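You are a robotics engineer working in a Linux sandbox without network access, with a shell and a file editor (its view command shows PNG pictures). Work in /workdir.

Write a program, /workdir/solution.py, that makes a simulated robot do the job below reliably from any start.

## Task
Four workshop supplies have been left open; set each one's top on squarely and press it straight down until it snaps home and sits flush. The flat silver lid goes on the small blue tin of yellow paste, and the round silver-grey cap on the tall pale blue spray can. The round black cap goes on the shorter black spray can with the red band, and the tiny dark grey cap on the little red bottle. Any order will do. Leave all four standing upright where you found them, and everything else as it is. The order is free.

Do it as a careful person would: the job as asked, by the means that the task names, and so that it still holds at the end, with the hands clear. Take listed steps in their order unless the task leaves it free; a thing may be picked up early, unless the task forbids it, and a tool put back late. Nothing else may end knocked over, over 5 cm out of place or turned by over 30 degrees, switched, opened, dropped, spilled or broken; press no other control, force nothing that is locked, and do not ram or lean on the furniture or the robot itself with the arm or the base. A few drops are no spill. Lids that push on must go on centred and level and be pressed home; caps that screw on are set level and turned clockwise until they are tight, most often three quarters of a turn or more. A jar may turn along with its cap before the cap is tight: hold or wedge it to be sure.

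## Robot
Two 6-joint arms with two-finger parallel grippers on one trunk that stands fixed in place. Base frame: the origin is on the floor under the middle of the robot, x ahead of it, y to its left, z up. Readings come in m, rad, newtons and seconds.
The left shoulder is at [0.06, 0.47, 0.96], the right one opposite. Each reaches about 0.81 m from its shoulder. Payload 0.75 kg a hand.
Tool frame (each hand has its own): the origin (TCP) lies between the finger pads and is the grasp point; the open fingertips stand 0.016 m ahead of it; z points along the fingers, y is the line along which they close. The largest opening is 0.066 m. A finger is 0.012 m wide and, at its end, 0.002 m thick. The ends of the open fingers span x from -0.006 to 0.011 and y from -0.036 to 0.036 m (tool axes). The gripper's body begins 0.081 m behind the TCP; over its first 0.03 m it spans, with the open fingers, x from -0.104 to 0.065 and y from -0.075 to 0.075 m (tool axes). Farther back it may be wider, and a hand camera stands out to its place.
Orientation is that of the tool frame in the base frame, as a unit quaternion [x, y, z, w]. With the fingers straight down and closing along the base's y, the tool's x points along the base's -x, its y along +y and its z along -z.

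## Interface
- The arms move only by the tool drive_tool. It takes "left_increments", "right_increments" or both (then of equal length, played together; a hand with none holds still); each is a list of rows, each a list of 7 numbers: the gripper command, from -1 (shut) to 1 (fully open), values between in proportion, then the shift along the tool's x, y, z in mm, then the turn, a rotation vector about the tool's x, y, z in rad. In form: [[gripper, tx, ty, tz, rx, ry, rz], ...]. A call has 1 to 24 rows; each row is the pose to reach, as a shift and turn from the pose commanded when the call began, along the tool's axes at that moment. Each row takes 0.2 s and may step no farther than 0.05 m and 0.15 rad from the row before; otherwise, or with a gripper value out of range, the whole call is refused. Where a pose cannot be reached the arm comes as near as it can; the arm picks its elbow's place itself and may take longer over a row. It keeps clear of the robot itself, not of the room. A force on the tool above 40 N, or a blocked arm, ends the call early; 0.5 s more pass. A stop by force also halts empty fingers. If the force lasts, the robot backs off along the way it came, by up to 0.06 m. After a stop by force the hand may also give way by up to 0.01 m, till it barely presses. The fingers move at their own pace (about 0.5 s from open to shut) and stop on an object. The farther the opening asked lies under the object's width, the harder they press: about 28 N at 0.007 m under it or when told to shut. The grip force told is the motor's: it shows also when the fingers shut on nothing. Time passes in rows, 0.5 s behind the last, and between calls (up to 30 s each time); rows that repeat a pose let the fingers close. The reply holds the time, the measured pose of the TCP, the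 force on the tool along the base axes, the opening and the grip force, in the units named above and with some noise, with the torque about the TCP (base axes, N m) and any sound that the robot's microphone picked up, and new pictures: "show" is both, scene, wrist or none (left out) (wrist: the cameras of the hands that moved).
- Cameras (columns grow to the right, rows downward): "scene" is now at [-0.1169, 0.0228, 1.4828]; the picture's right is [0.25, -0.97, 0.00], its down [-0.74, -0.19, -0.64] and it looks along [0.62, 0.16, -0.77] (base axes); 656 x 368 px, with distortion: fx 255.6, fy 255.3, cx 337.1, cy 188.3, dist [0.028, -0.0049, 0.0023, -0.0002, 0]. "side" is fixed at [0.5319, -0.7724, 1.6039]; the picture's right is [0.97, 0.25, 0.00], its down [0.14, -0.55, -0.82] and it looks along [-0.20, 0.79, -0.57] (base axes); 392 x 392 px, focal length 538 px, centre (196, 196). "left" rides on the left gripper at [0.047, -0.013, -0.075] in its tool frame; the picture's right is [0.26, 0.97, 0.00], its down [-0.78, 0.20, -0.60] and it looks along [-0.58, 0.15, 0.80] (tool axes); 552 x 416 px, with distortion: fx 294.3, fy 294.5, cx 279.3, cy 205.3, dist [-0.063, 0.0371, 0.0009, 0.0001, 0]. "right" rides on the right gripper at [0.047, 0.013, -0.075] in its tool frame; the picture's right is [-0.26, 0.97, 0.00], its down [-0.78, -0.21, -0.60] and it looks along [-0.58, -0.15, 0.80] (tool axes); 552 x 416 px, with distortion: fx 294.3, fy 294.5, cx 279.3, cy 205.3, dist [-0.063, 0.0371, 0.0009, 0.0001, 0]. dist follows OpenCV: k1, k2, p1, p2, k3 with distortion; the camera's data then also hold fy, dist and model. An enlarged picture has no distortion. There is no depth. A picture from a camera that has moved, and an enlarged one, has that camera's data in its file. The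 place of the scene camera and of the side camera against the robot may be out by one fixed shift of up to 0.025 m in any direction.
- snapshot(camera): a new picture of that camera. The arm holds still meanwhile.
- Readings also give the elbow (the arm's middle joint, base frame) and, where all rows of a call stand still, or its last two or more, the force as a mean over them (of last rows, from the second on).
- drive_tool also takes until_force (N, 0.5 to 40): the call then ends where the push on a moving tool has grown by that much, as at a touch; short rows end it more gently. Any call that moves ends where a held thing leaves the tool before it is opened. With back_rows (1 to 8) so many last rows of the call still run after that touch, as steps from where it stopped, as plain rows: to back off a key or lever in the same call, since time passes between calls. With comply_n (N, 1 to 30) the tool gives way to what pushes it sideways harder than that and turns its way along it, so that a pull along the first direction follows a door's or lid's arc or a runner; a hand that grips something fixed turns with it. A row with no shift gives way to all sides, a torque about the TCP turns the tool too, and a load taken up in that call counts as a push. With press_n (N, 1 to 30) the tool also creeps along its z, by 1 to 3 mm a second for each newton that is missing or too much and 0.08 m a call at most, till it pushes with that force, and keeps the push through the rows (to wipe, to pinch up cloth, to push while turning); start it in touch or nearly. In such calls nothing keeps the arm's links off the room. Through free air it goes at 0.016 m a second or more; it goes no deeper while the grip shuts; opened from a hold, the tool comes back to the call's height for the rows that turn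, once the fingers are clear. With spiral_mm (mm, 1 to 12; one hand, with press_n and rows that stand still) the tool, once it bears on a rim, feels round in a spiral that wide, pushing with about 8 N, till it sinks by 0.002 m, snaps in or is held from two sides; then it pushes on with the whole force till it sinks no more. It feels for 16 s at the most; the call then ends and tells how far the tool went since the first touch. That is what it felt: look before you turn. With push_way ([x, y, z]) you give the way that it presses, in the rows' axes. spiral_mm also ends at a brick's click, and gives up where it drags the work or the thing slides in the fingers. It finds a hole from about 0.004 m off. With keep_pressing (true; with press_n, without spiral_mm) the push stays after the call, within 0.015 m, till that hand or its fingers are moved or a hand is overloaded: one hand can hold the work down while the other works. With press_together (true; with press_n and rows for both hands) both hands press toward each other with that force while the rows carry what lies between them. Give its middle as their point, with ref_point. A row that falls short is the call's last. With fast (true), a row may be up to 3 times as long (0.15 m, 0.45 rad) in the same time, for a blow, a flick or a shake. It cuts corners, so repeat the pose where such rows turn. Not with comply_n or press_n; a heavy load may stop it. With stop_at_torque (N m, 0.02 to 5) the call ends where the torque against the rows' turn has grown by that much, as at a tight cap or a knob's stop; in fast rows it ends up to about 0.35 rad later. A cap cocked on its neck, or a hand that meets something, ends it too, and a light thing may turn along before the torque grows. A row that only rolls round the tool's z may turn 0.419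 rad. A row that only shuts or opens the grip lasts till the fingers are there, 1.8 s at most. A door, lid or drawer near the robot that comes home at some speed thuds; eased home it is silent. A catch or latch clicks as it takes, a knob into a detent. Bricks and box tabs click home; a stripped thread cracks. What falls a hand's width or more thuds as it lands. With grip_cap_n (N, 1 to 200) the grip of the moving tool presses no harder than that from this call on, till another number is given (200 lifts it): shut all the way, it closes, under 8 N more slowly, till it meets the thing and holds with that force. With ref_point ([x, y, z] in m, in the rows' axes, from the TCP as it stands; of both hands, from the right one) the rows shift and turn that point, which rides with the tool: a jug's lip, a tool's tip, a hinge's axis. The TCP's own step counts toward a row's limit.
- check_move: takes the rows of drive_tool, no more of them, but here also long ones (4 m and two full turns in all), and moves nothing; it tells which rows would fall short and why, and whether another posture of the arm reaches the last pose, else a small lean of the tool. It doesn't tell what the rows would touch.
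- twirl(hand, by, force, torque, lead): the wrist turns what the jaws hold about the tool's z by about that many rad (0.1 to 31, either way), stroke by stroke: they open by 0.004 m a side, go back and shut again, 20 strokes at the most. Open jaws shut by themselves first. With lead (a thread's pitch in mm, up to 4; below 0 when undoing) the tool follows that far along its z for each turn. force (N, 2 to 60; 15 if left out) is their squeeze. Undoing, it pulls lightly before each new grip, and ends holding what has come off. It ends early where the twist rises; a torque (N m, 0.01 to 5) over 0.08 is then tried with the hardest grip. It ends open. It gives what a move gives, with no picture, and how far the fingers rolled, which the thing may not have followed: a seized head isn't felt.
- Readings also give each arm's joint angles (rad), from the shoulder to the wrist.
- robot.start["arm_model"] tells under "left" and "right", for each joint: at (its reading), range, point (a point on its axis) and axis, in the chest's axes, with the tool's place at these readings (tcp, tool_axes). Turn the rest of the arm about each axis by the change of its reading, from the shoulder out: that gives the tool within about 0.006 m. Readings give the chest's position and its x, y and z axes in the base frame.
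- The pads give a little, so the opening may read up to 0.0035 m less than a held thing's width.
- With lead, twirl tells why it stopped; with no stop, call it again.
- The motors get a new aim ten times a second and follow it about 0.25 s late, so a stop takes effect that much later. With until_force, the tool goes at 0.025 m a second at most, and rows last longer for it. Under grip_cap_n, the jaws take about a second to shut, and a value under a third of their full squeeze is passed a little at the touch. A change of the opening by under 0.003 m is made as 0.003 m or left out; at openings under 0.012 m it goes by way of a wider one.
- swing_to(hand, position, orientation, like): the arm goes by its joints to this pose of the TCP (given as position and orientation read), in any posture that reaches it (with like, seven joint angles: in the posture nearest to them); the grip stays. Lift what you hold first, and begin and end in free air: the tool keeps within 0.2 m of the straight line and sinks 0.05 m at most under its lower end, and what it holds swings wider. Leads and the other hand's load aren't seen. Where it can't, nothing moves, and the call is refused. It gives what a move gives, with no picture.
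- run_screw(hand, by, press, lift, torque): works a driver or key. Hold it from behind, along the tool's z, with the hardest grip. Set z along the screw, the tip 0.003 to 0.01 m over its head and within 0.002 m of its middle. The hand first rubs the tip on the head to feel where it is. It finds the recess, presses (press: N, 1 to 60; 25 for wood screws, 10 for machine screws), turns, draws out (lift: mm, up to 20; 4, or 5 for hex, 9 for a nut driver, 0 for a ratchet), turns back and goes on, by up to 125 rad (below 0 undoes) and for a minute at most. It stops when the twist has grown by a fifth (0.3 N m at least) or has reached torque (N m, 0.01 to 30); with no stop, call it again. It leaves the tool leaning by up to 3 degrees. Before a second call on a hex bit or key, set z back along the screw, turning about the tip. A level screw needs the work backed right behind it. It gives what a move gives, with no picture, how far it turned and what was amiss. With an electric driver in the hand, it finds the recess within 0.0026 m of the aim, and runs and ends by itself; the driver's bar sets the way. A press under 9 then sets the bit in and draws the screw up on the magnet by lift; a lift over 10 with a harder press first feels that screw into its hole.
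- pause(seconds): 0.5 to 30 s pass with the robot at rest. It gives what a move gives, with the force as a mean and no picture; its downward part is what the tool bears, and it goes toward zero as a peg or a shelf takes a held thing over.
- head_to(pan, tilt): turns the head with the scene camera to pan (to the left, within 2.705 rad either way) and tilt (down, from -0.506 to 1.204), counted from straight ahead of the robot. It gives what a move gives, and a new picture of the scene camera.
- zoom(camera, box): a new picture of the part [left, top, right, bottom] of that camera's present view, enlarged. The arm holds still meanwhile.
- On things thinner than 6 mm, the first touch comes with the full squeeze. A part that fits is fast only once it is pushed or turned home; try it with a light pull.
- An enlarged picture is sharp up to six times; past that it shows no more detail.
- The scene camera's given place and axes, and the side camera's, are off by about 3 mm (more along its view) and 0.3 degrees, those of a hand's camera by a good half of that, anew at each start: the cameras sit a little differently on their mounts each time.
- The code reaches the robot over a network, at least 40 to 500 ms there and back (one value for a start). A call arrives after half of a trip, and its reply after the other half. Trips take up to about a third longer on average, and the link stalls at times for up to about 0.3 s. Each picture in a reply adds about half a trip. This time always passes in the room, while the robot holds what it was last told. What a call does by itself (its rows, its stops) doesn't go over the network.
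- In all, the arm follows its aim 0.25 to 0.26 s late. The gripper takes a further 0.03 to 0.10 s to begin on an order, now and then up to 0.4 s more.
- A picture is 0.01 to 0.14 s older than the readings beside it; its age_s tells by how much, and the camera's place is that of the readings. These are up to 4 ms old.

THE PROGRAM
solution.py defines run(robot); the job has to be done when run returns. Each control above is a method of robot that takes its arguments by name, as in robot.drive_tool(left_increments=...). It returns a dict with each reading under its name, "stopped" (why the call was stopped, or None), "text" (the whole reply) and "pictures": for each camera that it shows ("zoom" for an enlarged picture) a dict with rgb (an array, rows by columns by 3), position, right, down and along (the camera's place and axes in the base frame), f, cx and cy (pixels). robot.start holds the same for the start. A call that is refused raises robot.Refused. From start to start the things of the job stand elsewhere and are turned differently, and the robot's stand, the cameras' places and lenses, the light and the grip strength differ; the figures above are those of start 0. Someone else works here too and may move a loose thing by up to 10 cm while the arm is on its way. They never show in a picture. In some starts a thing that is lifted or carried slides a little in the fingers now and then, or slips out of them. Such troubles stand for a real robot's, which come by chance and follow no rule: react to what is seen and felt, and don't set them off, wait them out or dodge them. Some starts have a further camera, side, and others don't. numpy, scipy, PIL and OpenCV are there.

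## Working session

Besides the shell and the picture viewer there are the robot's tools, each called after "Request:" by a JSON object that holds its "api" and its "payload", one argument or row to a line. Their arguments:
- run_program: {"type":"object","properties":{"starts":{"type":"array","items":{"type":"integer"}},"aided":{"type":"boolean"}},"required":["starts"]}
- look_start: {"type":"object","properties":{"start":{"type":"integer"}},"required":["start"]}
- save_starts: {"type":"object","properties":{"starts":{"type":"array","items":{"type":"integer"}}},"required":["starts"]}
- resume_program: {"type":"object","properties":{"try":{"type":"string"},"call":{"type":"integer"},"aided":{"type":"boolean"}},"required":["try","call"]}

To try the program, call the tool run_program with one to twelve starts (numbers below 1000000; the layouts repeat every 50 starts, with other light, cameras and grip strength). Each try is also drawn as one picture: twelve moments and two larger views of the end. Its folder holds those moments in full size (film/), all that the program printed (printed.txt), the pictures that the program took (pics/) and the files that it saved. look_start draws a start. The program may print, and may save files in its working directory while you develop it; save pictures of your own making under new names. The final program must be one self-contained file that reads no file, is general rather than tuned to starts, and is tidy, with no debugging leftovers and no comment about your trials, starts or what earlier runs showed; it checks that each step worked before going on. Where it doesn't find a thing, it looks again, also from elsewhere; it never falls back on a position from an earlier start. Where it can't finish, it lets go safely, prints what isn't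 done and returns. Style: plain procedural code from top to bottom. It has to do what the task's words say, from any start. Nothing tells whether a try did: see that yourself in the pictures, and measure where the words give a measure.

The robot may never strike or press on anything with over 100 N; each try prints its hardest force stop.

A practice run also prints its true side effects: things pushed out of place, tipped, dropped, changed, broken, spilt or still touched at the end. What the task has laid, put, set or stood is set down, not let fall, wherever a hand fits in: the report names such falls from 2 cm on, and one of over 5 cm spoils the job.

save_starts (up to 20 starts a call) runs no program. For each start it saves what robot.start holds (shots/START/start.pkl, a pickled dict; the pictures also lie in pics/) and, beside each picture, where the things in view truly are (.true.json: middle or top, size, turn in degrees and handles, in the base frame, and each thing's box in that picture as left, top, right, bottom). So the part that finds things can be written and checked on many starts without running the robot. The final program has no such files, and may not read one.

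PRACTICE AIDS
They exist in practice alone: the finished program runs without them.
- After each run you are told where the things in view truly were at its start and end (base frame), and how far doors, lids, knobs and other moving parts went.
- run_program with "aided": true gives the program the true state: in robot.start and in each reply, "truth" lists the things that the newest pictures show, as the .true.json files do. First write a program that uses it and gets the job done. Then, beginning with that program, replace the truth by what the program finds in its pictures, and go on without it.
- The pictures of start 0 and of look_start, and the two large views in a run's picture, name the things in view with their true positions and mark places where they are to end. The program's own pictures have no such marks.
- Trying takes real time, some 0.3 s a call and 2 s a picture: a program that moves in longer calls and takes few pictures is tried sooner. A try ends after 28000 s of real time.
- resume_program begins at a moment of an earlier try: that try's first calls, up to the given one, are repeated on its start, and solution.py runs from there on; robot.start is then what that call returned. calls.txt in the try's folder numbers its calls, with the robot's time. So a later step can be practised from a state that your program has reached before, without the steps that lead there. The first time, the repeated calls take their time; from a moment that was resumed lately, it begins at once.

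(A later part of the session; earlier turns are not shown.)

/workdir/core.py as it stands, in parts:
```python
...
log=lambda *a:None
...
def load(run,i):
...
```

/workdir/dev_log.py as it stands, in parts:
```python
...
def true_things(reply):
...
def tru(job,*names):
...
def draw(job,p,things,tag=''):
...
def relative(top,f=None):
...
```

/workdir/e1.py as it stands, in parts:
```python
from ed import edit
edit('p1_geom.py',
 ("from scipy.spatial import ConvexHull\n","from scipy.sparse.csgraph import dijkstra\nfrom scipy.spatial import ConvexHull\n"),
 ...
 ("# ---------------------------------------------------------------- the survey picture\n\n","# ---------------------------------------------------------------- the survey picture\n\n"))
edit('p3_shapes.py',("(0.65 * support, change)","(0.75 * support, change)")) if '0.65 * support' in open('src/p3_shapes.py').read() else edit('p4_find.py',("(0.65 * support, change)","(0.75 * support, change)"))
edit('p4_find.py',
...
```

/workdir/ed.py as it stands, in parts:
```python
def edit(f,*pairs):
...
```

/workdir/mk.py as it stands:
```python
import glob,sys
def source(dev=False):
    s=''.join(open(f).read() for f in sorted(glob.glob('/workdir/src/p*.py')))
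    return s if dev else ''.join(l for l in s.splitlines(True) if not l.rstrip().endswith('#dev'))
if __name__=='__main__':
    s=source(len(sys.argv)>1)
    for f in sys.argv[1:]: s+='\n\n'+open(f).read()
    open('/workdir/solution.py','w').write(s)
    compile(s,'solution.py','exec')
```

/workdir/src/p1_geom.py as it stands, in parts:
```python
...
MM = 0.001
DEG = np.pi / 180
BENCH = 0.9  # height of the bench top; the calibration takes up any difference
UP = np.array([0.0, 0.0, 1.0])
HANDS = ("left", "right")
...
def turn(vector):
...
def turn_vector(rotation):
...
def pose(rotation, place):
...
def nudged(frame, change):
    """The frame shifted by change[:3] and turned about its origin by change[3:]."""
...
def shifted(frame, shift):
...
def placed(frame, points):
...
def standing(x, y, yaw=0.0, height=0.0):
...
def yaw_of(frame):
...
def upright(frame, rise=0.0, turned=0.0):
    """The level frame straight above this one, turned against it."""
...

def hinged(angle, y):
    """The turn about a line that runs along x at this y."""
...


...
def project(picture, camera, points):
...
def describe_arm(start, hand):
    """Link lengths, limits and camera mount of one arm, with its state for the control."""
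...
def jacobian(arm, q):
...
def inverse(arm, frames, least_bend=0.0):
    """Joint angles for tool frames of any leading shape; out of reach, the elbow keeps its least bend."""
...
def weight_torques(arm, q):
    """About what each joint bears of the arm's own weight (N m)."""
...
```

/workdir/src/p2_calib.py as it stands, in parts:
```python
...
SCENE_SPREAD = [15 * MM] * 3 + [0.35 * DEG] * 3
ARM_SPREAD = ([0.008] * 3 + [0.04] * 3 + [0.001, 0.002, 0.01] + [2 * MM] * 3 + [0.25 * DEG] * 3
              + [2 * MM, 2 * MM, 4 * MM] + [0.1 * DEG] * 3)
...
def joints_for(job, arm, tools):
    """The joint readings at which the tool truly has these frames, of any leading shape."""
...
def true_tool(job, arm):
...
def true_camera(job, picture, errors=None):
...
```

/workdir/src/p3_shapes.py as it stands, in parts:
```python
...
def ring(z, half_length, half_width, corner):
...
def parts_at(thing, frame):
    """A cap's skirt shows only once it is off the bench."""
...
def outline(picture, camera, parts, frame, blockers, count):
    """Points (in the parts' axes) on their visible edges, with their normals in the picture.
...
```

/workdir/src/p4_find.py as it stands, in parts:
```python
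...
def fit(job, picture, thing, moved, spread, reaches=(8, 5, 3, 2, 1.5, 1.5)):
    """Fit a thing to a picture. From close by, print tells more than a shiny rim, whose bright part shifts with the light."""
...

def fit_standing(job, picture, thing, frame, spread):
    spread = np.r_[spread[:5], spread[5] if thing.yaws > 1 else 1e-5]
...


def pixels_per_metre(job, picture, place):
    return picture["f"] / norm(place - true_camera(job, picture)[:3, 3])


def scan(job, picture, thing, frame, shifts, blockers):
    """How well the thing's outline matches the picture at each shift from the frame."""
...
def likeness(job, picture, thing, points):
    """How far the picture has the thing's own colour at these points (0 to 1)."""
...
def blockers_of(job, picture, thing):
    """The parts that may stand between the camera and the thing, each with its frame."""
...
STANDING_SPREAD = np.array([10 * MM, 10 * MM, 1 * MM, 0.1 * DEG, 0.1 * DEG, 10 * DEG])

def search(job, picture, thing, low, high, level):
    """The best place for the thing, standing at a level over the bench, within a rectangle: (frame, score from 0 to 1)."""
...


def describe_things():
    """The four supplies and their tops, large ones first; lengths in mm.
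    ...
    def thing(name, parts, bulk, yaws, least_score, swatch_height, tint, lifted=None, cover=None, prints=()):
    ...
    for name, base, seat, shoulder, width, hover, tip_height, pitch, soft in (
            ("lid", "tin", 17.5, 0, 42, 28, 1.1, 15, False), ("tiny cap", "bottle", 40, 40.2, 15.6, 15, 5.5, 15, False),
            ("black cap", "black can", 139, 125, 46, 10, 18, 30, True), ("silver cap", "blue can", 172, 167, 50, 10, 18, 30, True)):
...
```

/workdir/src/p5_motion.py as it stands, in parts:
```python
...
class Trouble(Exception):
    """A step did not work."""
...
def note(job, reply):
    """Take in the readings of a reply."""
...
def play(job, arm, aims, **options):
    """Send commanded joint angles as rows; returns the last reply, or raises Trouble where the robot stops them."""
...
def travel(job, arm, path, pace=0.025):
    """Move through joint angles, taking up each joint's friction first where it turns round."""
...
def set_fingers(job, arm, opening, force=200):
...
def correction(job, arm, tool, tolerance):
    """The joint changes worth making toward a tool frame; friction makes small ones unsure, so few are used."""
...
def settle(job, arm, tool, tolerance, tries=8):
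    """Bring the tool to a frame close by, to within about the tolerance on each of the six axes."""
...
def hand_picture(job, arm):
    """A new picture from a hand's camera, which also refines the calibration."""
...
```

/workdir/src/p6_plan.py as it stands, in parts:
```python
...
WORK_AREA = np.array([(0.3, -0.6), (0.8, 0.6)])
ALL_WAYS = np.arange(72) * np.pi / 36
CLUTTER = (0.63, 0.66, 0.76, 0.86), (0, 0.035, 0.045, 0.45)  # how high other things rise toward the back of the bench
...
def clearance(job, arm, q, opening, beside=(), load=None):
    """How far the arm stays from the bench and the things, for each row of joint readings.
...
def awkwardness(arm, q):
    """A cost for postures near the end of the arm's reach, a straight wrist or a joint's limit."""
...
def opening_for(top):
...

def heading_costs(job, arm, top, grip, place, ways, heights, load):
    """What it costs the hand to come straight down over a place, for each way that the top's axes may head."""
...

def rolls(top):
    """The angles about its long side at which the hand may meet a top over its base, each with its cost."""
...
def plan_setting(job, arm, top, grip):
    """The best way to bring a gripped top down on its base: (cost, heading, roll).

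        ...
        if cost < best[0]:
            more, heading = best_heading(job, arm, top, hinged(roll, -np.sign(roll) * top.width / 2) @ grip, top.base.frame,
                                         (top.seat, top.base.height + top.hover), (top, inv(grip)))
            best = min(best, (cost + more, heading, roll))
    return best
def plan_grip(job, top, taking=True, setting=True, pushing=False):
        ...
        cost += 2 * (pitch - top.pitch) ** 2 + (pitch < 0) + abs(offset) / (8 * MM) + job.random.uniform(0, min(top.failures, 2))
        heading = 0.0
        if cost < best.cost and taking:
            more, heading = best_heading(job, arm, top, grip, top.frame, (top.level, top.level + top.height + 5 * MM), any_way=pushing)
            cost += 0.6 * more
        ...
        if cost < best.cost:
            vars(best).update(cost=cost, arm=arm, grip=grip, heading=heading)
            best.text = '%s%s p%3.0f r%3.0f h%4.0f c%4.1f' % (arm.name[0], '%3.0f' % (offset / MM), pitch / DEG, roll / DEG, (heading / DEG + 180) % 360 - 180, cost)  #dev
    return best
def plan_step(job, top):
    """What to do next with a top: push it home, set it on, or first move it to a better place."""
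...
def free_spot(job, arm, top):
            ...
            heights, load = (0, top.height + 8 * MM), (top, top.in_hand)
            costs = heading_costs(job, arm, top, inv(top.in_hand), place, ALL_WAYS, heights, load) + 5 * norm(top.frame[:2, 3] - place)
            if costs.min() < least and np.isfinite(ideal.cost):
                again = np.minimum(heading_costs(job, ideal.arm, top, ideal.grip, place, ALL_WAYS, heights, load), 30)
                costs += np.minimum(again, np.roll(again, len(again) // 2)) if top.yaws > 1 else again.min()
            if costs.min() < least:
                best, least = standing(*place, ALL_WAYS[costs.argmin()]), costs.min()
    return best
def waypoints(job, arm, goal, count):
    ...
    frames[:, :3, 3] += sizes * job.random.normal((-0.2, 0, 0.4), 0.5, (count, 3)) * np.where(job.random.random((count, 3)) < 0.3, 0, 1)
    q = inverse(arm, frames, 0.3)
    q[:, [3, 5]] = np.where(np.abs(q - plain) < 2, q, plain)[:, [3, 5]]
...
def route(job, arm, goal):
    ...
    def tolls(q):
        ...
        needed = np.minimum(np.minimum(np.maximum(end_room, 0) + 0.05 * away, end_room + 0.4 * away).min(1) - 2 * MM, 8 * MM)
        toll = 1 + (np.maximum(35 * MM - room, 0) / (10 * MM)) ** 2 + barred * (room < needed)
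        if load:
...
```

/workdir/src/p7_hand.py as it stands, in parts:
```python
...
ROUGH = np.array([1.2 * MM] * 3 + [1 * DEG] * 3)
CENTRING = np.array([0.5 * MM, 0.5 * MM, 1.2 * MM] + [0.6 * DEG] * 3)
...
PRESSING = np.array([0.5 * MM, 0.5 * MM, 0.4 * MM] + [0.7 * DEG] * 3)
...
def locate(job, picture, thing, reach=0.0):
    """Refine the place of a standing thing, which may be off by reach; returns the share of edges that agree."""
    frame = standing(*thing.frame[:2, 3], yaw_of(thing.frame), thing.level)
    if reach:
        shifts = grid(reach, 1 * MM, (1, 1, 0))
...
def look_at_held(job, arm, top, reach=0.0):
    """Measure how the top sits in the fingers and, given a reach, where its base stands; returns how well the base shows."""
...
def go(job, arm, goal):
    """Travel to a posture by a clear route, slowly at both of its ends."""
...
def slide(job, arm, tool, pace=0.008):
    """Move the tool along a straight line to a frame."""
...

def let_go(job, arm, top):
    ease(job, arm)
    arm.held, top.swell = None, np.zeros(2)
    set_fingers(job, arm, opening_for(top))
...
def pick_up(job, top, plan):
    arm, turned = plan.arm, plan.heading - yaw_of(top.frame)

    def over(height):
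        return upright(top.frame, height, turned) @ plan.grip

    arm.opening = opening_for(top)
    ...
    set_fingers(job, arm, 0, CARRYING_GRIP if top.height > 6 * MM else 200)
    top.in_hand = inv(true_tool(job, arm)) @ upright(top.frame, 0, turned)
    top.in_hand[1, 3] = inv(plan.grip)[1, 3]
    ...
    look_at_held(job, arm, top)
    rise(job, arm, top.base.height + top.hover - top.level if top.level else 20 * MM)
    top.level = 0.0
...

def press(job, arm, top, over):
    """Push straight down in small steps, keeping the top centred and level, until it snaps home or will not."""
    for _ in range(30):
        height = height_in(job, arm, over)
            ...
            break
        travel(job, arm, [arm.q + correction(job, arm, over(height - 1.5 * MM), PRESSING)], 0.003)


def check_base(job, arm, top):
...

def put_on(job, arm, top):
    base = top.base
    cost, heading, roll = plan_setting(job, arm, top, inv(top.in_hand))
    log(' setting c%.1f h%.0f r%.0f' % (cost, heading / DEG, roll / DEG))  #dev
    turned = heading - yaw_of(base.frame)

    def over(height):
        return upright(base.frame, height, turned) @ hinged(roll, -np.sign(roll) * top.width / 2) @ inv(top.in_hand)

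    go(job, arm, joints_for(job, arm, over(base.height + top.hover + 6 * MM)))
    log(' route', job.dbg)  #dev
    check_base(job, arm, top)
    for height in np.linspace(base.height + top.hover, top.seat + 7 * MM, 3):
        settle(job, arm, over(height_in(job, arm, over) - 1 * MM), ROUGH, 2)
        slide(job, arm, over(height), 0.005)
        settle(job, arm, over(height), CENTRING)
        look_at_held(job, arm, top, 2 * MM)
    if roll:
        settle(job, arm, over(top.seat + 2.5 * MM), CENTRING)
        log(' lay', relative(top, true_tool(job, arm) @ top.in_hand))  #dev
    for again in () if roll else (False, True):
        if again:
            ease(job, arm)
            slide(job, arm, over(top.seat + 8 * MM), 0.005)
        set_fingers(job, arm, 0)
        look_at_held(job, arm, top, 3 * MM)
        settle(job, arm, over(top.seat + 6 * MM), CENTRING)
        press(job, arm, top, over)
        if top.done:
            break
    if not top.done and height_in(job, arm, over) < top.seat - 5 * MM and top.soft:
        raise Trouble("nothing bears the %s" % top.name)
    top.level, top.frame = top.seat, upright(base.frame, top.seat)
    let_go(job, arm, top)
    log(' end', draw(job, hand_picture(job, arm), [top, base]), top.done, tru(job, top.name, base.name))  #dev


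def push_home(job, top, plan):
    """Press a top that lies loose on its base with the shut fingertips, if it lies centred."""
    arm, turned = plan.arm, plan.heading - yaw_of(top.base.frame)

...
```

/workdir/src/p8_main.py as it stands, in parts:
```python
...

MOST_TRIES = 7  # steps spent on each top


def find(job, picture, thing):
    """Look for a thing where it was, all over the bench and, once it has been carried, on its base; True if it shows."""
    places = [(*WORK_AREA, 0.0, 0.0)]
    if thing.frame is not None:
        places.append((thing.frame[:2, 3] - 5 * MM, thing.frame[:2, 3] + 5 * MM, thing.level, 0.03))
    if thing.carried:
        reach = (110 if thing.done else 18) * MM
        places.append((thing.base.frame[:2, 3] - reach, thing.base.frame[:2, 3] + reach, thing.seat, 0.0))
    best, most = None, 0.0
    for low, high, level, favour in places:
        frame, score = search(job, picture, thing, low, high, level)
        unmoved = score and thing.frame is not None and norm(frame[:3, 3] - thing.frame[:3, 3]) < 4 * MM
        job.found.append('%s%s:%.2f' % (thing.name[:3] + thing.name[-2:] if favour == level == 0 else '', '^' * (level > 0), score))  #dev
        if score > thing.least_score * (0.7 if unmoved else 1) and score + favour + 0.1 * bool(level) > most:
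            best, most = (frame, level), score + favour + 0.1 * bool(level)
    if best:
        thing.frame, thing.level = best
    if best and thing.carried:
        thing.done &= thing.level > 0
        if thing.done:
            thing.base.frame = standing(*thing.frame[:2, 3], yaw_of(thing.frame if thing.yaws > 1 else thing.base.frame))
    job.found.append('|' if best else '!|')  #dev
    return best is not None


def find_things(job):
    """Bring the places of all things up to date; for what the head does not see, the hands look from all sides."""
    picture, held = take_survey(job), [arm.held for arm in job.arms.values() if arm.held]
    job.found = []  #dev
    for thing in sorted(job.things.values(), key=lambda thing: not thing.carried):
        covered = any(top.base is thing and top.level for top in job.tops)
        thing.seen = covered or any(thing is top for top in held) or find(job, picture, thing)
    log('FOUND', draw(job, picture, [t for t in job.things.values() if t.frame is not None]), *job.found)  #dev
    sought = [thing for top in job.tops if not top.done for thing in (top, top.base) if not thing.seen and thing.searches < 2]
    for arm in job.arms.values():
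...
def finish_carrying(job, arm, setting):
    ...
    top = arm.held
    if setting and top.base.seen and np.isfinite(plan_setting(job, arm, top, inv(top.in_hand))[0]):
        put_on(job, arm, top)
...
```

```bash
cd /workdir && grep -nE "^ *(6[0-9]|7[0-9]|8[0-9])\b" runs/018_start65/calls.txt | cut -c1-200 | tail -22; for f in runs/01[678]*/log.txt; do echo -n "${f:5:12} "; awk '/^== lid set/{on=1; printf "%s ", $0} /^== (tiny|black|silver)/{on=0} on&&/^ held/{if(match($0,/lid:\[[^]]*\] t[0-9]+ y-?[0-9]+/)) y=substr($0,RSTART,RLENGTH); n=split(y,a," y"); printf "%s ", a[2]} on&&/TROUBLE/{printf "<%s> ", $NF=="" ? "" : "T"}' $f | sed -E 's/== lid set//g; s/cost [0-9.]+ t [0-9]+//g; s/ +/ /g' | cut -c1-170; echo; done | grep -v '^$'
```

```text
68:68 146.0 s drive_tool
69:69 147.2 s drive_tool
70:70 148.5 s drive_tool
71:71 149.8 s drive_tool
72:72 151.2 s drive_tool
73:73 153.8 s drive_tool
74:74 155.0 s drive_tool
75:75 156.0 s zoom
76:76 158.5 s drive_tool
77:77 159.7 s drive_tool
78:78 160.5 s zoom
79:79 162.7 s drive_tool
80:80 165.4 s drive_tool
81:81 166.6 s drive_tool
82:82 169.5 s drive_tool
83:83 171.2 s drive_tool
84:84 176.9 s drive_tool
85:85 180.8 s drive_tool
86:86 182.2 s head_to
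87:87 182.8 s zoom
88:88 183.4 s zoom
89:89 184.0 s zoom
016_start1/l  right pitch 12 head 90 -90 -90 -158 -157 -157 -157 -157 
016_start2/l  right pitch 30 head 89 -90 -90 -160 -161 -160 -161 -161 
016_start5/l 
016_start6/l  right pitch 9 head 270 -90 -90 -49 -50 -49 -51 -50 
017_start10/  left pitch 18 off 0 head 270 -90 -90 -8 -9 -9 -9 -9 
017_start11/  right pitch 45 off 0 head 90 -90 -90 161 162 160 162 162 
017_start17/  right pitch 42 off 0 head 90 -90 -90 -95 -94 -94 -93 -93 
017_start20/  right pitch 45 off -12 head 90 -90 -90 -121 -122 -121 -121 -121 
017_start22/  right pitch 48 off 24 head 90 -90 -90 <T> 172 right pitch 51 off 24 head 320 140 140 <T> 170 right pitch 51 off 24 head 309 130 130 -72 <T> 171 -72 <T> 172 
017_start24/  right pitch 15 off 0 head 90 -90 -90 -165 -164 -165 -164 -164 
017_start3/l  right pitch 24 off 0 head 270 -90 -90 5 5 5 5 5 
017_start4/l  right pitch 15 off 0 head 270 -90 -90 14 13 <T> 
017_start55/  right pitch 51 off -24 head 90 -90 -90 -48 -49 -48 -49 -49 
017_start7/l  right pitch 27 off 0 head 90 -90 -90 -66 -66 -66 -67 -67 
017_start8/l  right pitch 15 off 0 head 90 -90 -90 -62 -62 -62 -62 -62 
017_start9/l  right pitch 24 off 0 head 270 -90 -90 58 <T> 3 right pitch 24 off 0 head 45 45 45 <T> right pitch 30 off 0 head 52 52 53 <T> right pitch 30 off 0 head 51 51 51 59 58 59 
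018_start17/  r 0 p 45 r 0 h 90 c 3.0 t 71 -90 -90 -94 -94 -94 -93 -93 
018_start20/  r-12 p 45 r 0 h 90 c 3.6 t 82 -91 -90 -121 -122 -121 -121 -121 
018_start22/  r 0 p 21 r 0 h 90 c 3.7 t 79 -90 -90 -71 -72 -72 -71 
018_start5/l  r 0 p 30 r 0 h -55 c 1.3 t 147 -55 -55 <T> r 0 p 39 r 0 h -41 c 1.3 t 208 -40 -40 <T> <T> r 0 p 30 r 0 h 72 c 1.0 t 329 72 72 131 131 132 131 131 
018_start61/  r 0 p 45 r 0 h 90 c 1.1 t 73 -90 -90 161 161 160 162 162 
018_start65/  r 0 p 9 r 0 h 90 c 0.0 t 112 -90 -90 <T> 
018_start73/  r 0 p 15 r 0 h -90 c 0.0 t 77 -90 -90 -2 -2 -2 1 1 
018_start9/l  r 0 p 24 r 0 h -90 c 6.0 t 67 -90 -90 <T> r 0 p 24 r 0 h 8 c 6.3 t 146 8 8 <T> 15 <T> 
```

```bash
cd /workdir && grep -n "held [56] " runs/018_start73/log.txt | cut -c1-80; sed -n 40,75p runs/018_start73/calls.txt | tr '\n' ';'; cat > probe1.py <<'EOF'
def run(robot):
    st0=pickle.load(open('/workdir/shots/23/start.pkl','rb')) if False else None
    print({k:v for k,v in robot.start.items() if k.startswith('right')}, list(robot.start.keys()))
EOF
```

```text
10: held 5 1 0.94 0.94 slip [ 0.  -0.1 -0.8  0.1 -0.2 -0. ] base REL [-43.4  90.
11: held 6 1 0.94 0.94 slip [ 0.2  0.1 -0.4  0.   0.3  0. ] base REL [-45.1  89.
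40 80.3 s zoom;41 80.8 s zoom;42 81.3 s zoom;43 104.1 s drive_tool;44 105.3 s drive_tool;45 107.0 s drive_tool;46 108.0 s drive_tool;47 108.8 s zoom;48 110.9 s drive_tool;49 111.9 s drive_tool;50 112.7 s zoom;51 114.9 s drive_tool;52 115.9 s drive_tool;53 116.7 s zoom;54 118.3 s drive_tool;55 119.8 s drive_tool;56 121.1 s drive_tool;57 122.5 s drive_tool;58 124.0 s drive_tool;59 125.2 s drive_tool;60 127.9 s drive_tool;61 128.9 s drive_tool;62 129.7 s zoom;63 132.1 s drive_tool;64 133.2 s drive_tool;65 133.9 s zoom;66 136.3 s drive_tool;67 139.3 s drive_tool;68 142.2 s drive_tool;69 143.2 s drive_tool;70 144.1 s zoom;71 145.8 s drive_tool;72 147.0 s drive_tool;73 148.5 s drive_tool;74 149.7 s drive_tool;75 151.2 s drive_tool;
```

```bash
cd /workdir && python - <<'EOF'
from core import *
import base64
st=pickle.load(open('shots/23/start.pkl','rb'))
small={'arm_model':st['arm_model'],'chest position':st['chest position'],'pictures':{h:{k:v for k,v in st['pictures'][h].items() if k!='rgb'} for h in HANDS}}
open('resume_stub.py','w').write('import base64\nSTART0=pickle.loads(base64.b64decode(%r))\n'%base64.b64encode(pickle.dumps(small)).decode()+'''
def resumed(robot):
    things = describe_things()
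    job = SimpleNamespace(robot=robot, arms={hand: describe_arm(START0, hand) for hand in HANDS}, things=things,
                          tops=[things[name] for name in ("lid", "tiny cap", "black cap", "silver cap")], top=None,
                          errors=np.zeros(48), spread=np.diag(np.square(SCENE_SPREAD + 2 * ARM_SPREAD)), random=np.random.default_rng(0))
    note(job, robot.start); job.found=[]
    for arm in job.arms.values(): arm.aim=arm.q; arm.ready=True
    return job
''')
EOF
cat > probe1.py <<'EOF'
def run(robot):
    job=resumed(robot); arm=job.arms['right']; arm.opening=0
    rise(job,arm,15*MM); f0=true_tool(job,arm); q0=arm.q.copy(); print(q0)
    def show(tag):
        r=play(job,arm,[arm.aim],show='wrist'); print(tag,r['time_s'],'gap %.1f'%(arm.gap/MM),r['right_finger_force'],tru(job,'lid'),(true_tool(job,arm)[:3,3]/MM))
    show('start')
    s=-np.sign(q0[5]) or 1
    try:
        for k in range(5):
            for a in (2.8,0):
                q=q0.copy(); q[5]+=s*a; 
                best=min([inverse(arm,pose(turn(UP*w*a)@f0[:3,:3],f0[:3,3])) for w in (1,-1)],key=lambda x:norm(x-q))
                mid=min([inverse(arm,pose(turn(UP*w*1.4)@f0[:3,:3],f0[:3,3])) for w in (1,-1)],key=lambda x:abs(x[5]-q0[5]-s*1.4))
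                travel(job,arm,[mid],0.025); travel(job,arm,[best],0.025); show('%d %.1f'%(k,a))
    except Trouble as e: print(e,job.reply['time_s'])
EOF
python mk.py dev_log.py resume_stub.py probe1.py
```

```text
(no output)
```

Request:
{"api": "resume_program", "payload": {
  "try": "018_start73",
  "call": 64,
  "aided": true
}}

```text
start 73: the program ran to its end; ended at 191 s after 19 calls; force stops 0; side effects: none; picture: runs/019_start73/film.png
truly, at the start (base frame, m): flux tin middle [0.445, -0.371, 0.908], turned -2.0 degrees; zinc spray can middle [0.512, -0.165, 0.988], turned 173.0 degrees; glue activator can middle [0.595, -0.108, 0.972], turned -166.0 degrees; threadlock bottle middle [0.363, 0.176, 0.925], turned -128.0 degrees; zinc spray can button middle [0.512, -0.165, 1.086], slid to -0.0 (shut 0.0, open 0.003); zinc spray can cap middle [0.4, -0.161, 0.919], turned -90.0 degrees; flux tin lid middle [0.4, -0.281, 0.902], turned -90.0 degrees; glue activator can cap middle [0.4, -0.041, 0.919], turned -90.0 degrees; glue activator can button middle [0.595, -0.108, 1.053], slid to -0.0 (shut 0.0, open 0.003); threadlock cap middle [0.4, 0.069, 0.907], turned -90.0 degrees; guide rail middle [0.63, 0.3, 0.907], turned -90.0 degrees
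truly, at the end (base frame, m): flux tin middle [0.445, -0.371, 0.908], turned -2.0 degrees; zinc spray can middle [0.512, -0.165, 0.988], turned 173.0 degrees; glue activator can middle [0.595, -0.108, 0.972], turned -166.0 degrees; threadlock bottle middle [0.363, 0.176, 0.925], turned -128.0 degrees; flux tin lid middle [0.4, -0.277, 0.902], turned -30.0 degrees; zinc spray can cap middle [0.4, -0.161, 0.919], turned -90.0 degrees; zinc spray can button middle [0.512, -0.165, 1.086], slid to -0.0 (shut 0.0, open 0.003); glue activator can cap middle [0.4, -0.041, 0.919], turned -90.0 degrees; glue activator can button middle [0.595, -0.108, 1.053], slid to -0.0 (shut 0.0, open 0.003); plywood sign middle [0.67, -0.24, 0.904], turned -90.0 degrees; threadlock cap middle [0.4, 0.069, 0.907], turned -90.0 degrees; steel bracket middle [0.68, 0.009, 0.917], turned -90.0 degrees; aluminium block middle [0.66, -0.64, 0.915], turned -90.0 degrees
truly, parts that move: zinc spray can button slides from 0 (shut) to 3 (open) mm: -0 at the start, -0 to -0 on the way, -0 at the end; glue activator can button slides from 0 (shut) to 3 (open) mm: -0 at the start, -0 to -0 on the way, -0 at the end; desk fan vanes turns from 0 (shut) to 180 (open) degrees: 0 at the start, 0 to 0 on the way, 0 at the end; desk fan speed dial turns from 0 (shut) to 120 (open) degrees: 0 at the start, 0 to 0 on the way, 0 at the end; kitchen scale tare button slides from 0 (shut) to 2 (open) mm: -0 at the start, -0 to -0 on the way, -0 at the end
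[ 0.6  0.2  1.6 -0.2  1.4  2.2]
start 136.0 gap 41.0 25.3 lid:[ 401 -279  953] t2 y-90.0 [ 399.6 -277.6  969.8]
0 2.8 145.7 gap 41.0 25.8 lid:[ 398 -281  952] t3 y70.0 [ 398.5 -279.7  969.3]
0 0.0 155.4 gap 41.0 26.1 lid:[ 400 -279  954] t2 y-90.0 [ 399.  -277.9  970.9]
1 2.8 165.1 gap 40.7 25.8 lid:[ 397 -280  950] t3 y70.0 [ 397.6 -278.6  969.7]
1 0.0 174.8 gap 40.7 26.4 lid:[ 401 -279  952] t2 y-90.0 [ 399.5 -278.2  970.8]
2 2.8 184.4 gap 40.7 25.4 lid:[ 397 -280  950] t3 y70.0 [ 397.6 -279.1  969.8]
the right arm was stopped: stopped in row 7 (right hand): the held thing left the tool; the commanded pose is now the measured one 191.3
```

```bash
cd /workdir && cat > probe1.py <<'EOF'
def run(robot):
    job=resumed(robot); arm=job.arms['right']; arm.opening=0
    rise(job,arm,15*MM); f0=true_tool(job,arm); q0=arm.q.copy(); print(q0)
    def show(tag):
        r=play(job,arm,[arm.aim],show='wrist'); print(tag,r['time_s'],'gap %.1f'%(arm.gap/MM),r['right_finger_force'],tru(job,'lid'),'dz %.1f'%((true_things(r)['lid']['centre'][2]-true_tool(job,arm)[2,3])/MM))
    show('start')
    s=-np.sign(q0[5]) or 1
    def slow(q):
        n=int(np.abs(q-arm.aim).max()/0.03)+2
        play(job,arm,list(np.linspace(arm.aim,q,n)[1:]))
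    try:
        for k in range(5):
            for a in (2.8,0):
                q=q0.copy(); q[5]+=s*a; 
                best=min([inverse(arm,pose(turn(UP*w*a)@f0[:3,:3],f0[:3,3])) for w in (1,-1)],key=lambda x:norm(x-q))
                mid=min([inverse(arm,pose(turn(UP*w*1.4)@f0[:3,:3],f0[:3,3])) for w in (1,-1)],key=lambda x:abs(x[5]-q0[5]-s*1.4))
                slow(mid); show('mid'); slow(best); show('%d %.1f'%(k,a))
    except Trouble as e: print(e,job.reply['time_s'])
EOF
python mk.py dev_log.py resume_stub.py probe1.py
```

```text
(no output)
```

Request:
{"api": "resume_program", "payload": {
  "try": "018_start73",
  "call": 64,
  "aided": true
}}

```text
start 73: the program ran to its end; ended at 237 s after 28 calls; force stops 0; side effects: none; picture: runs/020_start73/film.png
truly, at the start (base frame, m): flux tin middle [0.445, -0.371, 0.908], turned -2.0 degrees; zinc spray can middle [0.512, -0.165, 0.988], turned 173.0 degrees; glue activator can middle [0.595, -0.108, 0.972], turned -166.0 degrees; threadlock bottle middle [0.363, 0.176, 0.925], turned -128.0 degrees; zinc spray can button middle [0.512, -0.165, 1.086], slid to -0.0 (shut 0.0, open 0.003); zinc spray can cap middle [0.4, -0.161, 0.919], turned -90.0 degrees; flux tin lid middle [0.4, -0.281, 0.902], turned -90.0 degrees; glue activator can cap middle [0.4, -0.041, 0.919], turned -90.0 degrees; glue activator can button middle [0.595, -0.108, 1.053], slid to -0.0 (shut 0.0, open 0.003); threadlock cap middle [0.4, 0.069, 0.907], turned -90.0 degrees; guide rail middle [0.63, 0.3, 0.907], turned -90.0 degrees
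truly, at the end (base frame, m): flux tin middle [0.445, -0.371, 0.908], turned -2.0 degrees; zinc spray can middle [0.512, -0.165, 0.988], turned 173.0 degrees; glue activator can middle [0.595, -0.108, 0.972], turned -166.0 degrees; threadlock bottle middle [0.363, 0.176, 0.925], turned -128.0 degrees; flux tin lid middle [0.399, -0.277, 0.902], turned -14.0 degrees; zinc spray can cap middle [0.4, -0.161, 0.919], turned -90.0 degrees; zinc spray can button middle [0.512, -0.165, 1.086], slid to -0.0 (shut 0.0, open 0.003); glue activator can cap middle [0.4, -0.041, 0.919], turned -90.0 degrees; glue activator can button middle [0.595, -0.108, 1.053], slid to -0.0 (shut 0.0, open 0.003); plywood sign middle [0.67, -0.24, 0.904], turned -90.0 degrees; threadlock cap middle [0.4, 0.069, 0.907], turned -90.0 degrees; steel bracket middle [0.68, 0.009, 0.917], turned -90.0 degrees
truly, parts that move: zinc spray can button slides from 0 (shut) to 3 (open) mm: -0 at the start, -0 to -0 on the way, -0 at the end; glue activator can button slides from 0 (shut) to 3 (open) mm: -0 at the start, -0 to -0 on the way, -0 at the end
[ 0.6  0.2  1.6 -0.2  1.4  2.2]
start 136.0 gap 41.0 25.3 lid:[ 401 -279  953] t2 y-90.0 dz -16.8
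mid 148.3 gap 41.0 26.1 lid:[ 402 -276  957] t2 y-10.0 dz -17.5
0 2.8 163.9 gap 41.0 25.8 lid:[ 399 -277  962] t1 y71.0 dz -17.5
mid 179.2 gap 41.0 25.7 lid:[ 402 -276  959] t2 y-10.0 dz -17.4
0 0.0 191.6 gap 41.0 26.7 lid:[ 401 -278  967] t4 y-89.0 dz -16.4
mid 203.8 gap 41.0 25.8 lid:[ 402 -275  958] t2 y-10.0 dz -17.0
1 2.8 219.1 gap 41.0 26.4 lid:[ 399 -278  963] t1 y71.0 dz -17.5
mid 234.4 gap 41.0 25.9 lid:[ 402 -277  959] t2 y-10.0 dz -17.0
the right arm was stopped: stopped in row 5 (right hand): the held thing left the tool; the commanded pose is now the measured one 236.6
```

```bash
cd /workdir && python - <<'EOF'
from core import *
job,p,r=load('018_start9',14); a=p['arm']; print('stop',p['q'],p['q'][2]-a.bend,a.lengths,a.bend)
for d in sorted(glob.glob('runs/018*')):
    m=np.loadtxt(d+'/moves.txt'); e=m[:,3]-a.bend
    print(d,'min elbow %.2f'%e.min(), np.percentile(e,[5,25,50]))
# force vs lead from step logs and moves
import re
rows=[]
for d in sorted(glob.glob('runs/018*')+glob.glob('runs/017*')):
    cur=None
    for l in open(d+'/log.txt'):
        m=re.match(r' held (\d+)',l)
        if m: cur=int(m.group(1))
        m=re.match(r'   step \[([^\]]*)\] F \[([^\]]*)\] lead \[([^\]]*)\]',l)
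        if m and cur:
            rel,F,lead=(np.array(g.split(),float) for g in m.groups())
            r=pickle.load(open(d+'/d%03d.pkl'%cur,'rb')); q=r['picture']['q']; arm=job.arms[r['picture']['arm']]
            J=jacobian(arm,q); rows.append((q,lead*MM,F,J,q[2]-arm.bend)); cur=None
A=np.vstack([(inv(J.T)*lead)[:3] for q,lead,F,J,e in rows]); G=np.vstack([(inv(J.T)*weight_torques(a,q))[:3,[1,2,4]] for q,lead,F,J,e in rows]); b=np.concatenate([F for q,lead,F,J,e in rows])
X=np.c_[A,G]; k=np.linalg.lstsq(X,b,rcond=None)[0]; print(len(rows),'K',k,'rms',np.std(X@k-b),np.std(b))
for q,lead,F,J,e in sorted(rows,key=lambda r:r[4])[:14]: print('%.2f'%e,'%.0f'%norm(F),lead/MM)
EOF
```

```text
stop [ 0.74  0.85  0.5  -0.21  1.41  0.51] 0.3046658575295499 (np.float64(0.3058221378513988), np.float64(0.29999914999879584), np.float64(0.1997121428456467)) 0.19599153879201092
runs/018_start17 min elbow 0.42 [0.44 0.59 0.87]
runs/018_start20 min elbow 0.43 [0.51 0.62 0.8 ]
runs/018_start22 min elbow 0.44 [0.51 0.66 0.81]
runs/018_start5 min elbow 0.53 [0.62 0.8  0.93]
runs/018_start61 min elbow 0.57 [0.6  0.8  0.91]
runs/018_start65 min elbow 0.60 [0.69 0.93 1.06]
runs/018_start73 min elbow 0.60 [0.7  0.84 0.97]
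runs/018_start9 min elbow 0.75 [0.78 0.91 1.04]
77 K [-146.87 -139.83 -103.38  -39.12  205.82  130.62   -0.35   -0.19    0.18] rms 5.7947402611280445 10.414428798799397
0.43 31 [  0.8   5.5 -13.6  -8.7   1.8   3.4]
0.47 9 [-2.6 -7.4  5.4  6.4 -8.5 -0. ]
0.48 21 [  1.3  -8.8 -10.    9.9   7.5  -4.7]
0.49 21 [  1.7  -2.9   4.3  -3.4 -15.5  -2.6]
0.52 11 [  1.  -28.8  10.8  -6.3  -4.6  11.3]
0.55 5 [  0.2 -10.5  11.1   3.5 -12.4  -5.2]
0.59 2 [ 0.1 -8.3  5.8  7.9 -2.4 -1.9]
0.62 30 [ -2.2 -25.9  -0.8   7.1   5.   -7.7]
0.63 18 [  2.7 -42.7  18.6  -0.8 -18.5   7.9]
0.63 10 [-0.5 -8.9  4.6 13.8 -1.2 -5. ]
0.66 7 [ -2.  -42.    4.1   5.8 -16.8   2.8]
0.66 25 [  1.8  15.7 -15.9 -11.4   4.5   8.9]
0.67 8 [ -1.5 -46.3  10.4   5.2 -14.9  -0.2]
0.68 32 [ -2.1 -49.3  18.2   7.9 -20.7   0.3]
```

```bash
cd /workdir && python - <<'EOF'
from ed import edit
edit('p1_geom.py',
 ('''def hinged(angle, y):''','''def raised(frame, rise=0.0, turned=0.0):
    """The frame moved along its own z and turned about it."""
    return frame @ pose(turn(UP * turned), UP * rise)


def leans(frame):
    return frame[2, 2] < np.cos(3 * DEG)


def hinged(angle, y):'''))
edit('p4_find.py',
 (("def fit_standing(","def pixels_per_metre"),'''def resting(thing, frame, level):
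    """The frame at the height at which the thing's lowest point lies at a level over the bench."""
    return shifted(frame, UP * (BENCH + level + thing.skin[:, 2].min() - placed(frame, thing.skin)[:, 2].min()))


def fit_standing(job, picture, thing, frame, spread):
    """Fit a thing that stands level or, if the frame leans, rests with one edge on the bench: (frame, support)."""
    def moved(change):
        return resting(thing, nudged(frame, change), change[2]) if leans(frame) else nudged(frame, change)

    spread = np.r_[spread[:3], spread[3:5] + 8 * DEG * leans(frame), spread[5] if thing.yaws > 1 else 1e-5]
    change, support = fit(job, picture, thing, moved, spread)
    return moved(change), support


'''),
 (("def search(","def describe_things"),'''LEANINGS = [turn(17 * DEG * way) for way in ring(0, 1, 1, 1)[::4] @ turn(UP * np.pi / 32)]


def search(job, picture, thing, low, high, level, tilts=(np.eye(3),)):
    """The best place for the thing, resting at a level over the bench, within a rectangle: (frame, score from 0 to 1)."""
    blockers, found, cell = blockers_of(job, picture, thing), [], 50 * MM
    turns = [resting(thing, pose(turn(UP * yaw) @ tilt, (0, 0, 0)), level) for yaw in np.arange(thing.yaws) * np.pi / thing.yaws for tilt in tilts]
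    for x, y in itertools.product(np.arange(low[0], high[0], cell), np.arange(low[1], high[1], cell)):
        spots = np.stack(np.meshgrid(np.arange(x, min(x + cell, high[0]), 1.5 * MM),
                                     np.arange(y, min(y + cell, high[1]), 1.5 * MM), 0), -1).reshape(-1, 3)
        spots = spots[np.mean([likeness(job, picture, thing, spots + turns[0][:3, 3] + point) for point in thing.swatch[::7]], 0) > 0.4]
        if len(spots):
            middle = spots.mean(0)
            scores = np.array([scan(job, picture, thing, shifted(frame, middle), spots - middle, blockers) for frame in turns])
            for way in np.argsort(-scores.max(1))[:len(tilts) // 2 + 1]:
                found.append((scores[way].max(), shifted(turns[way], spots[scores[way].argmax()])))
    best, camera = (None, 0.0), true_camera(job, picture)
    for _, frame in sorted(found, key=lambda entry: -entry[0])[:7 + len(tilts)]:
        frame, score = fit_standing(job, picture, thing, frame, STANDING_SPREAD)
        visible, whole = (len(outline(picture, camera, parts_at(thing, frame), frame, before, 100)[0]) for before in (blockers, []))
        score *= np.sqrt(visible / max(whole, 40)) * likeness(job, picture, thing, placed(frame, thing.swatch)).mean()
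        if score > best[1]:
            best = frame, score
    return best


'''),
 ('("lid", "tin", 17.5, 0, 42, 28,','("lid", "tin", 17.5, 0, 42, 16,'))
edit('p6_plan.py',
 (("def heading_costs(","def rolls("),'''def heading_costs(job, arm, top, grip, spot, turns, heights, load):
    """What it costs the hand to come straight down on a frame, for each turn of the top against that frame."""
    q = joints_for(job, arm, [[raised(spot, height, turned) @ grip for height in heights] for turned in turns])
    costs = awkwardness(arm, q).max(1) + np.abs(q[:, 0, 3] - q[:, -1, 3])
    possible = np.isfinite(costs)
    if possible.any():
        beside = (top, top.base) if heights[0] or spot[2, 3] > BENCH + 3 * MM else (top,)
        room = clearance(job, arm, q[possible].reshape(-1, 6), opening_for(top), beside, load).reshape(-1, len(heights)).min(1)
        costs[possible] += np.where(room < 3 * MM, np.inf, np.maximum(25 * MM - room, 0) ** 2 / (10 * MM) ** 2)
    return costs


def best_heading(job, arm, top, grip, spot, heights, load=None, any_way=False):
    turns = ALL_TURNS if any_way or top.yaws == 1 else np.array([0, np.pi])
    costs = heading_costs(job, arm, top, grip, spot, turns, heights, load)
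    return costs.min(), turns[costs.argmin()]


'''),
 ("ALL_WAYS = ","ALL_TURNS = "),
 ("(cost, heading, roll).","(cost, turn against the base, roll)."),
 ("more, heading = best_heading(job, arm, top, hinged(roll, -np.sign(roll) * top.width / 2) @ grip, top.base.frame,\n                                         (top.seat","more, turned = best_heading(job, arm, top, hinged(roll, -np.sign(roll) * top.width / 2) @ grip, top.base.frame,\n                                        (top.seat"),
 ("(cost + more, heading, roll)","(cost + more, turned, roll)"),
 ("        heading = 0.0\n","        turned = 0.0\n"),
 ("more, heading = best_heading(job, arm, top, grip, top.frame, (top.level, top.level + top.height + 5 * MM), any_way=pushing)",
  "more, turned = best_heading(job, arm, top, grip, top.frame, (0, top.height + 8 * MM), any_way=pushing)"),
 ("grip=grip, heading=heading)","grip=grip, turned=turned)"),("(heading / DEG + 180)","((turned + yaw_of(top.frame)) / DEG + 180)"),
 ("inv(top.in_hand), place, ALL_WAYS, heights, load)","inv(top.in_hand), standing(*place), ALL_TURNS, heights, load)"),
 ("ideal.grip, place, ALL_WAYS, heights, load)","ideal.grip, standing(*place), ALL_TURNS, heights, load)"),
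 ("ALL_WAYS[costs","ALL_TURNS[costs"),
 ("q = inverse(arm, frames, 0.3)","q = inverse(arm, frames, 0.45)"),
 ("toll = 1 + (np.maximum(35 * MM - room, 0) / (10 * MM)) ** 2 + barred * (room < needed)",
  "toll = 1 + (np.maximum(35 * MM - room, 0) / (10 * MM)) ** 2 + 2 * np.minimum(awkwardness(arm, q), 50) + barred * (room < needed)"))
edit('p7_hand.py',
 ('''    frame = standing(*thing.frame[:2, 3], yaw_of(thing.frame), thing.level)
    if reach:''','''    frame = thing.frame if leans(thing.frame) else standing(*thing.frame[:2, 3], yaw_of(thing.frame), thing.level)
    if reach:'''),
 ('''    arm, turned = plan.arm, plan.heading - yaw_of(top.frame)

    def over(height):
        return upright(top.frame, height, turned) @ plan.grip
''','''    arm = plan.arm

    def over(height):
        return raised(top.frame, height, plan.turned) @ plan.grip
'''),
 ("@ upright(top.frame, 0, turned)","@ raised(top.frame, 0, plan.turned)"),
 ("rise(job, arm, top.base.height + top.hover - top.level if top.level else 20 * MM)","rise(job, arm, top.base.height + top.hover - top.level if top.level else 22 * MM)"),
 (("def put_on(","def push_home("),'''def put_on(job, arm, top):
    base = top.base
    cost, turned, roll = plan_setting(job, arm, top, inv(top.in_hand))
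    log(' setting c%.1f h%.0f r%.0f' % (cost, (turned + yaw_of(base.frame)) / DEG, roll / DEG))  #dev

    def over(height):
        return upright(base.frame, height, turned) @ hinged(roll, -np.sign(roll) * top.width / 2) @ inv(top.in_hand)

    def come_to(height):
        settle(job, arm, over(height_in(job, arm, over) - 1 * MM), ROUGH, 2)
        slide(job, arm, over(height), 0.005)
        settle(job, arm, over(height), CENTRING)

    go(job, arm, joints_for(job, arm, over(base.height + top.hover + 6 * MM)))
    log(' route', job.dbg)  #dev
    check_base(job, arm, top)
    for height in np.arange(base.height + top.hover, top.seat + 10 * MM, -12 * MM):
        come_to(height)
        look_at_held(job, arm, top, 2 * MM)
    if roll:
        come_to(top.seat + 2.5 * MM)
        log(' lay', relative(top, true_tool(job, arm) @ top.in_hand))  #dev
    for _ in range(0 if roll else 2):
        if not top.done:
            come_to(top.seat + 7 * MM)
            set_fingers(job, arm, 0)
            look_at_held(job, arm, top, 2 * MM)
            settle(job, arm, over(top.seat + 6 * MM), CENTRING)
            press(job, arm, top, over)
    if not top.done and top.soft and height_in(job, arm, over) < top.seat - 5 * MM:
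        raise Trouble("nothing bears the %s" % top.name)
    top.level, top.frame = top.seat, upright(base.frame, top.seat)
    let_go(job, arm, top)
    log(' end', draw(job, hand_picture(job, arm), [top, base]), top.done, tru(job, top.name, base.name))  #dev


'''),
 ("arm, turned = plan.arm, plan.heading - yaw_of(top.base.frame)","arm, turned = plan.arm, yaw_of(top.frame) + plan.turned - yaw_of(top.base.frame)"),
 ('''        travel(job, arm, [arm.q + correction(job, arm, over(height - 1.5 * MM), PRESSING)], 0.003)
''','''        travel(job, arm, [arm.q + correction(job, arm, over(height - 1.5 * MM), PRESSING)], 0.003)
    ease(job, arm)
'''),
 ("    press(job, arm, top, over)\n    ease(job, arm)\n","    press(job, arm, top, over)\n"),
 ("def let_go(job, arm, top):\n    ease(job, arm)\n","def let_go(job, arm, top):\n"))
edit('p8_main.py',
 ("MOST_TRIES = 7 ","MOST_TRIES = 12 "),
 (("def find(","def find_things"),'''def find(job, picture, thing):
    """Look for a thing where it was, all over the bench and, once it has been carried, on its base; True if it shows."""
    def around(frame, reach):
        return frame[:2, 3] - reach, frame[:2, 3] + reach

    def try_out(low, high, level, favour, *tilts):
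        frame, score = search(job, picture, thing, low, high, level, *tilts)
        unmoved = score and thing.frame is not None and norm(frame[:3, 3] - thing.frame[:3, 3]) < 4 * MM
        job.found.append('%s%s:%.2f' % (thing.name[:3] + thing.name[-2:] if favour == level == 0 else '', '^' * (level > 0) + '/' * len(tilts), score))  #dev
        if score > thing.least_score * (0.7 if unmoved else 1):
            finds.append((score + favour, frame, level))

    finds = []
    try_out(*WORK_AREA, 0.0, 0.0)
    if thing.frame is not None:
        try_out(*around(thing.frame, 5 * MM), thing.level, 0.03 + 0.1 * bool(thing.level))
    if thing.carried:
        try_out(*around(thing.base.frame, (110 if thing.done else 33) * MM), thing.seat, 0.1)
    if thing.carried and thing.prints and not thing.done and all(score < 0.88 + 0.1 * bool(level) for score, _, level in finds):
        try_out(*around(thing.frame, 120 * MM), 0.0, -0.03, LEANINGS)
    if finds:
        _, thing.frame, thing.level = max(finds, key=lambda found: found[0])
    if finds and thing.carried:
        thing.done &= thing.level > 0
        if thing.done:
            thing.base.frame = standing(*thing.frame[:2, 3], yaw_of(thing.frame if thing.yaws > 1 else thing.base.frame))
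    job.found.append('|' if finds else '!|')  #dev
    return bool(finds)


'''),
 ('''        covered = any(top.base is thing and top.level for top in job.tops)
        thing.seen = covered or any(thing is top for top in held) or find(job, picture, thing)
''','''        covered = any(top.base is thing and top.level for top in job.tops)
        leant_on = any(top.base is thing and top.carried and top.seen and leans(top.frame) for top in job.tops)
        thing.seen = covered or any(thing is top for top in held) or find(job, picture, thing) or leant_on
'''),
 ("if setting and top.base.seen and np","if setting and (top.base.seen or top.base.doubted is None) and np"))
EOF
cat > t39.py <<'EOF'
import mk
from core import *
exec(compile(mk.source(True),'core_src','exec'))
ims=[]
for run,i in (('018_start9',15),('018_start9',23),('018_start65',8),('018_start65',12),('018_start5',14),('018_start5',20)):
    job,p,r=load(run,i); job.found=[]; lid=job.things['lid']; lid.carried=True; job.random=np.random.default_rng(0); t=time.time()
    ok=find(job,p,lid); f=lid.frame
    for a in job.arms.values(): a.ready=True
    print(run,i,ok,job.found,f[:3,3]/MM,'tilt',turn_vector(inv(upright(f))[:3,:3]@f[:3,:3])/DEG,'yaw %.0f'%(yaw_of(f)/DEG),'%.1fs'%(time.time()-t),plan_step(job,lid).text)
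    cam=true_camera(job,p); im=p['rgb'][:,:,::-1].copy(); pts,n=outline(p,cam,lid.parts+lid.prints[:1],f,[],200)
    for u,v in project(p,cam,placed(f,pts)): cv2.circle(im,(int(u*16),int(v*16)),12,(0,255,0),-1,cv2.LINE_AA,4)
    u,v=project(p,cam,f[:3,3]).astype(int); ims.append(cv2.copyMakeBorder(im,200,200,200,200,0)[v+100:v+300,u+80:u+320])
cv2.imwrite('v/a.png',np.hstack(ims))
EOF
python t39.py
```

```text
018_start9 15 True ['lidid:0.67', ':0.27', '^:0.16', '/:0.96', '|'] [542.32 -63.79 909.09] tilt [-24.34  -0.31  -0.07] yaw 28 14.3s r  0 p 36 r  0 h  28 c 2.2
018_start9 23 False ['lidid:0.76', ':0.00', '^:0.00', '/:0.00', '!|'] [557.63 -82.8  974.78] tilt [-3.04  0.63  0.02] yaw 15 11.1s r  0 p 36 r  0 h  15 c 0.5
018_start65 8 True ['lidid:0.58', ':0.32', '^:0.15', '/:0.91', '|'] [401.54 -92.92 908.94] tilt [-0.42 15.11  0.06] yaw 52 16.4s r  0 p 15 r  0 h  52 c 0.0
018_start65 12 True ['lidid:0.69', ':0.32', '^:0.34', '/:0.89', '|'] [400.94 -90.85 909.72] tilt [-1.43 15.9   0.2 ] yaw 51 29.6s r  0 p 15 r  0 h  51 c 0.0
018_start5 14 True ['lidid:0.97', ':0.97', '^:0.00', '|'] [ 396.15 -160.16  900.13] tilt [-0.    0.01  0.  ] yaw 139 7.7s r  0 p 30 r  0 h -41 c 0.8
018_start5 20 True ['lidid:0.71', '^:0.93', '^:0.93', '|'] [ 461.53 -119.85  917.67] tilt [-0.01 -0.   -0.  ] yaw 72 8.0s r  0 p 18 r  0 h  37 c 0.0
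```

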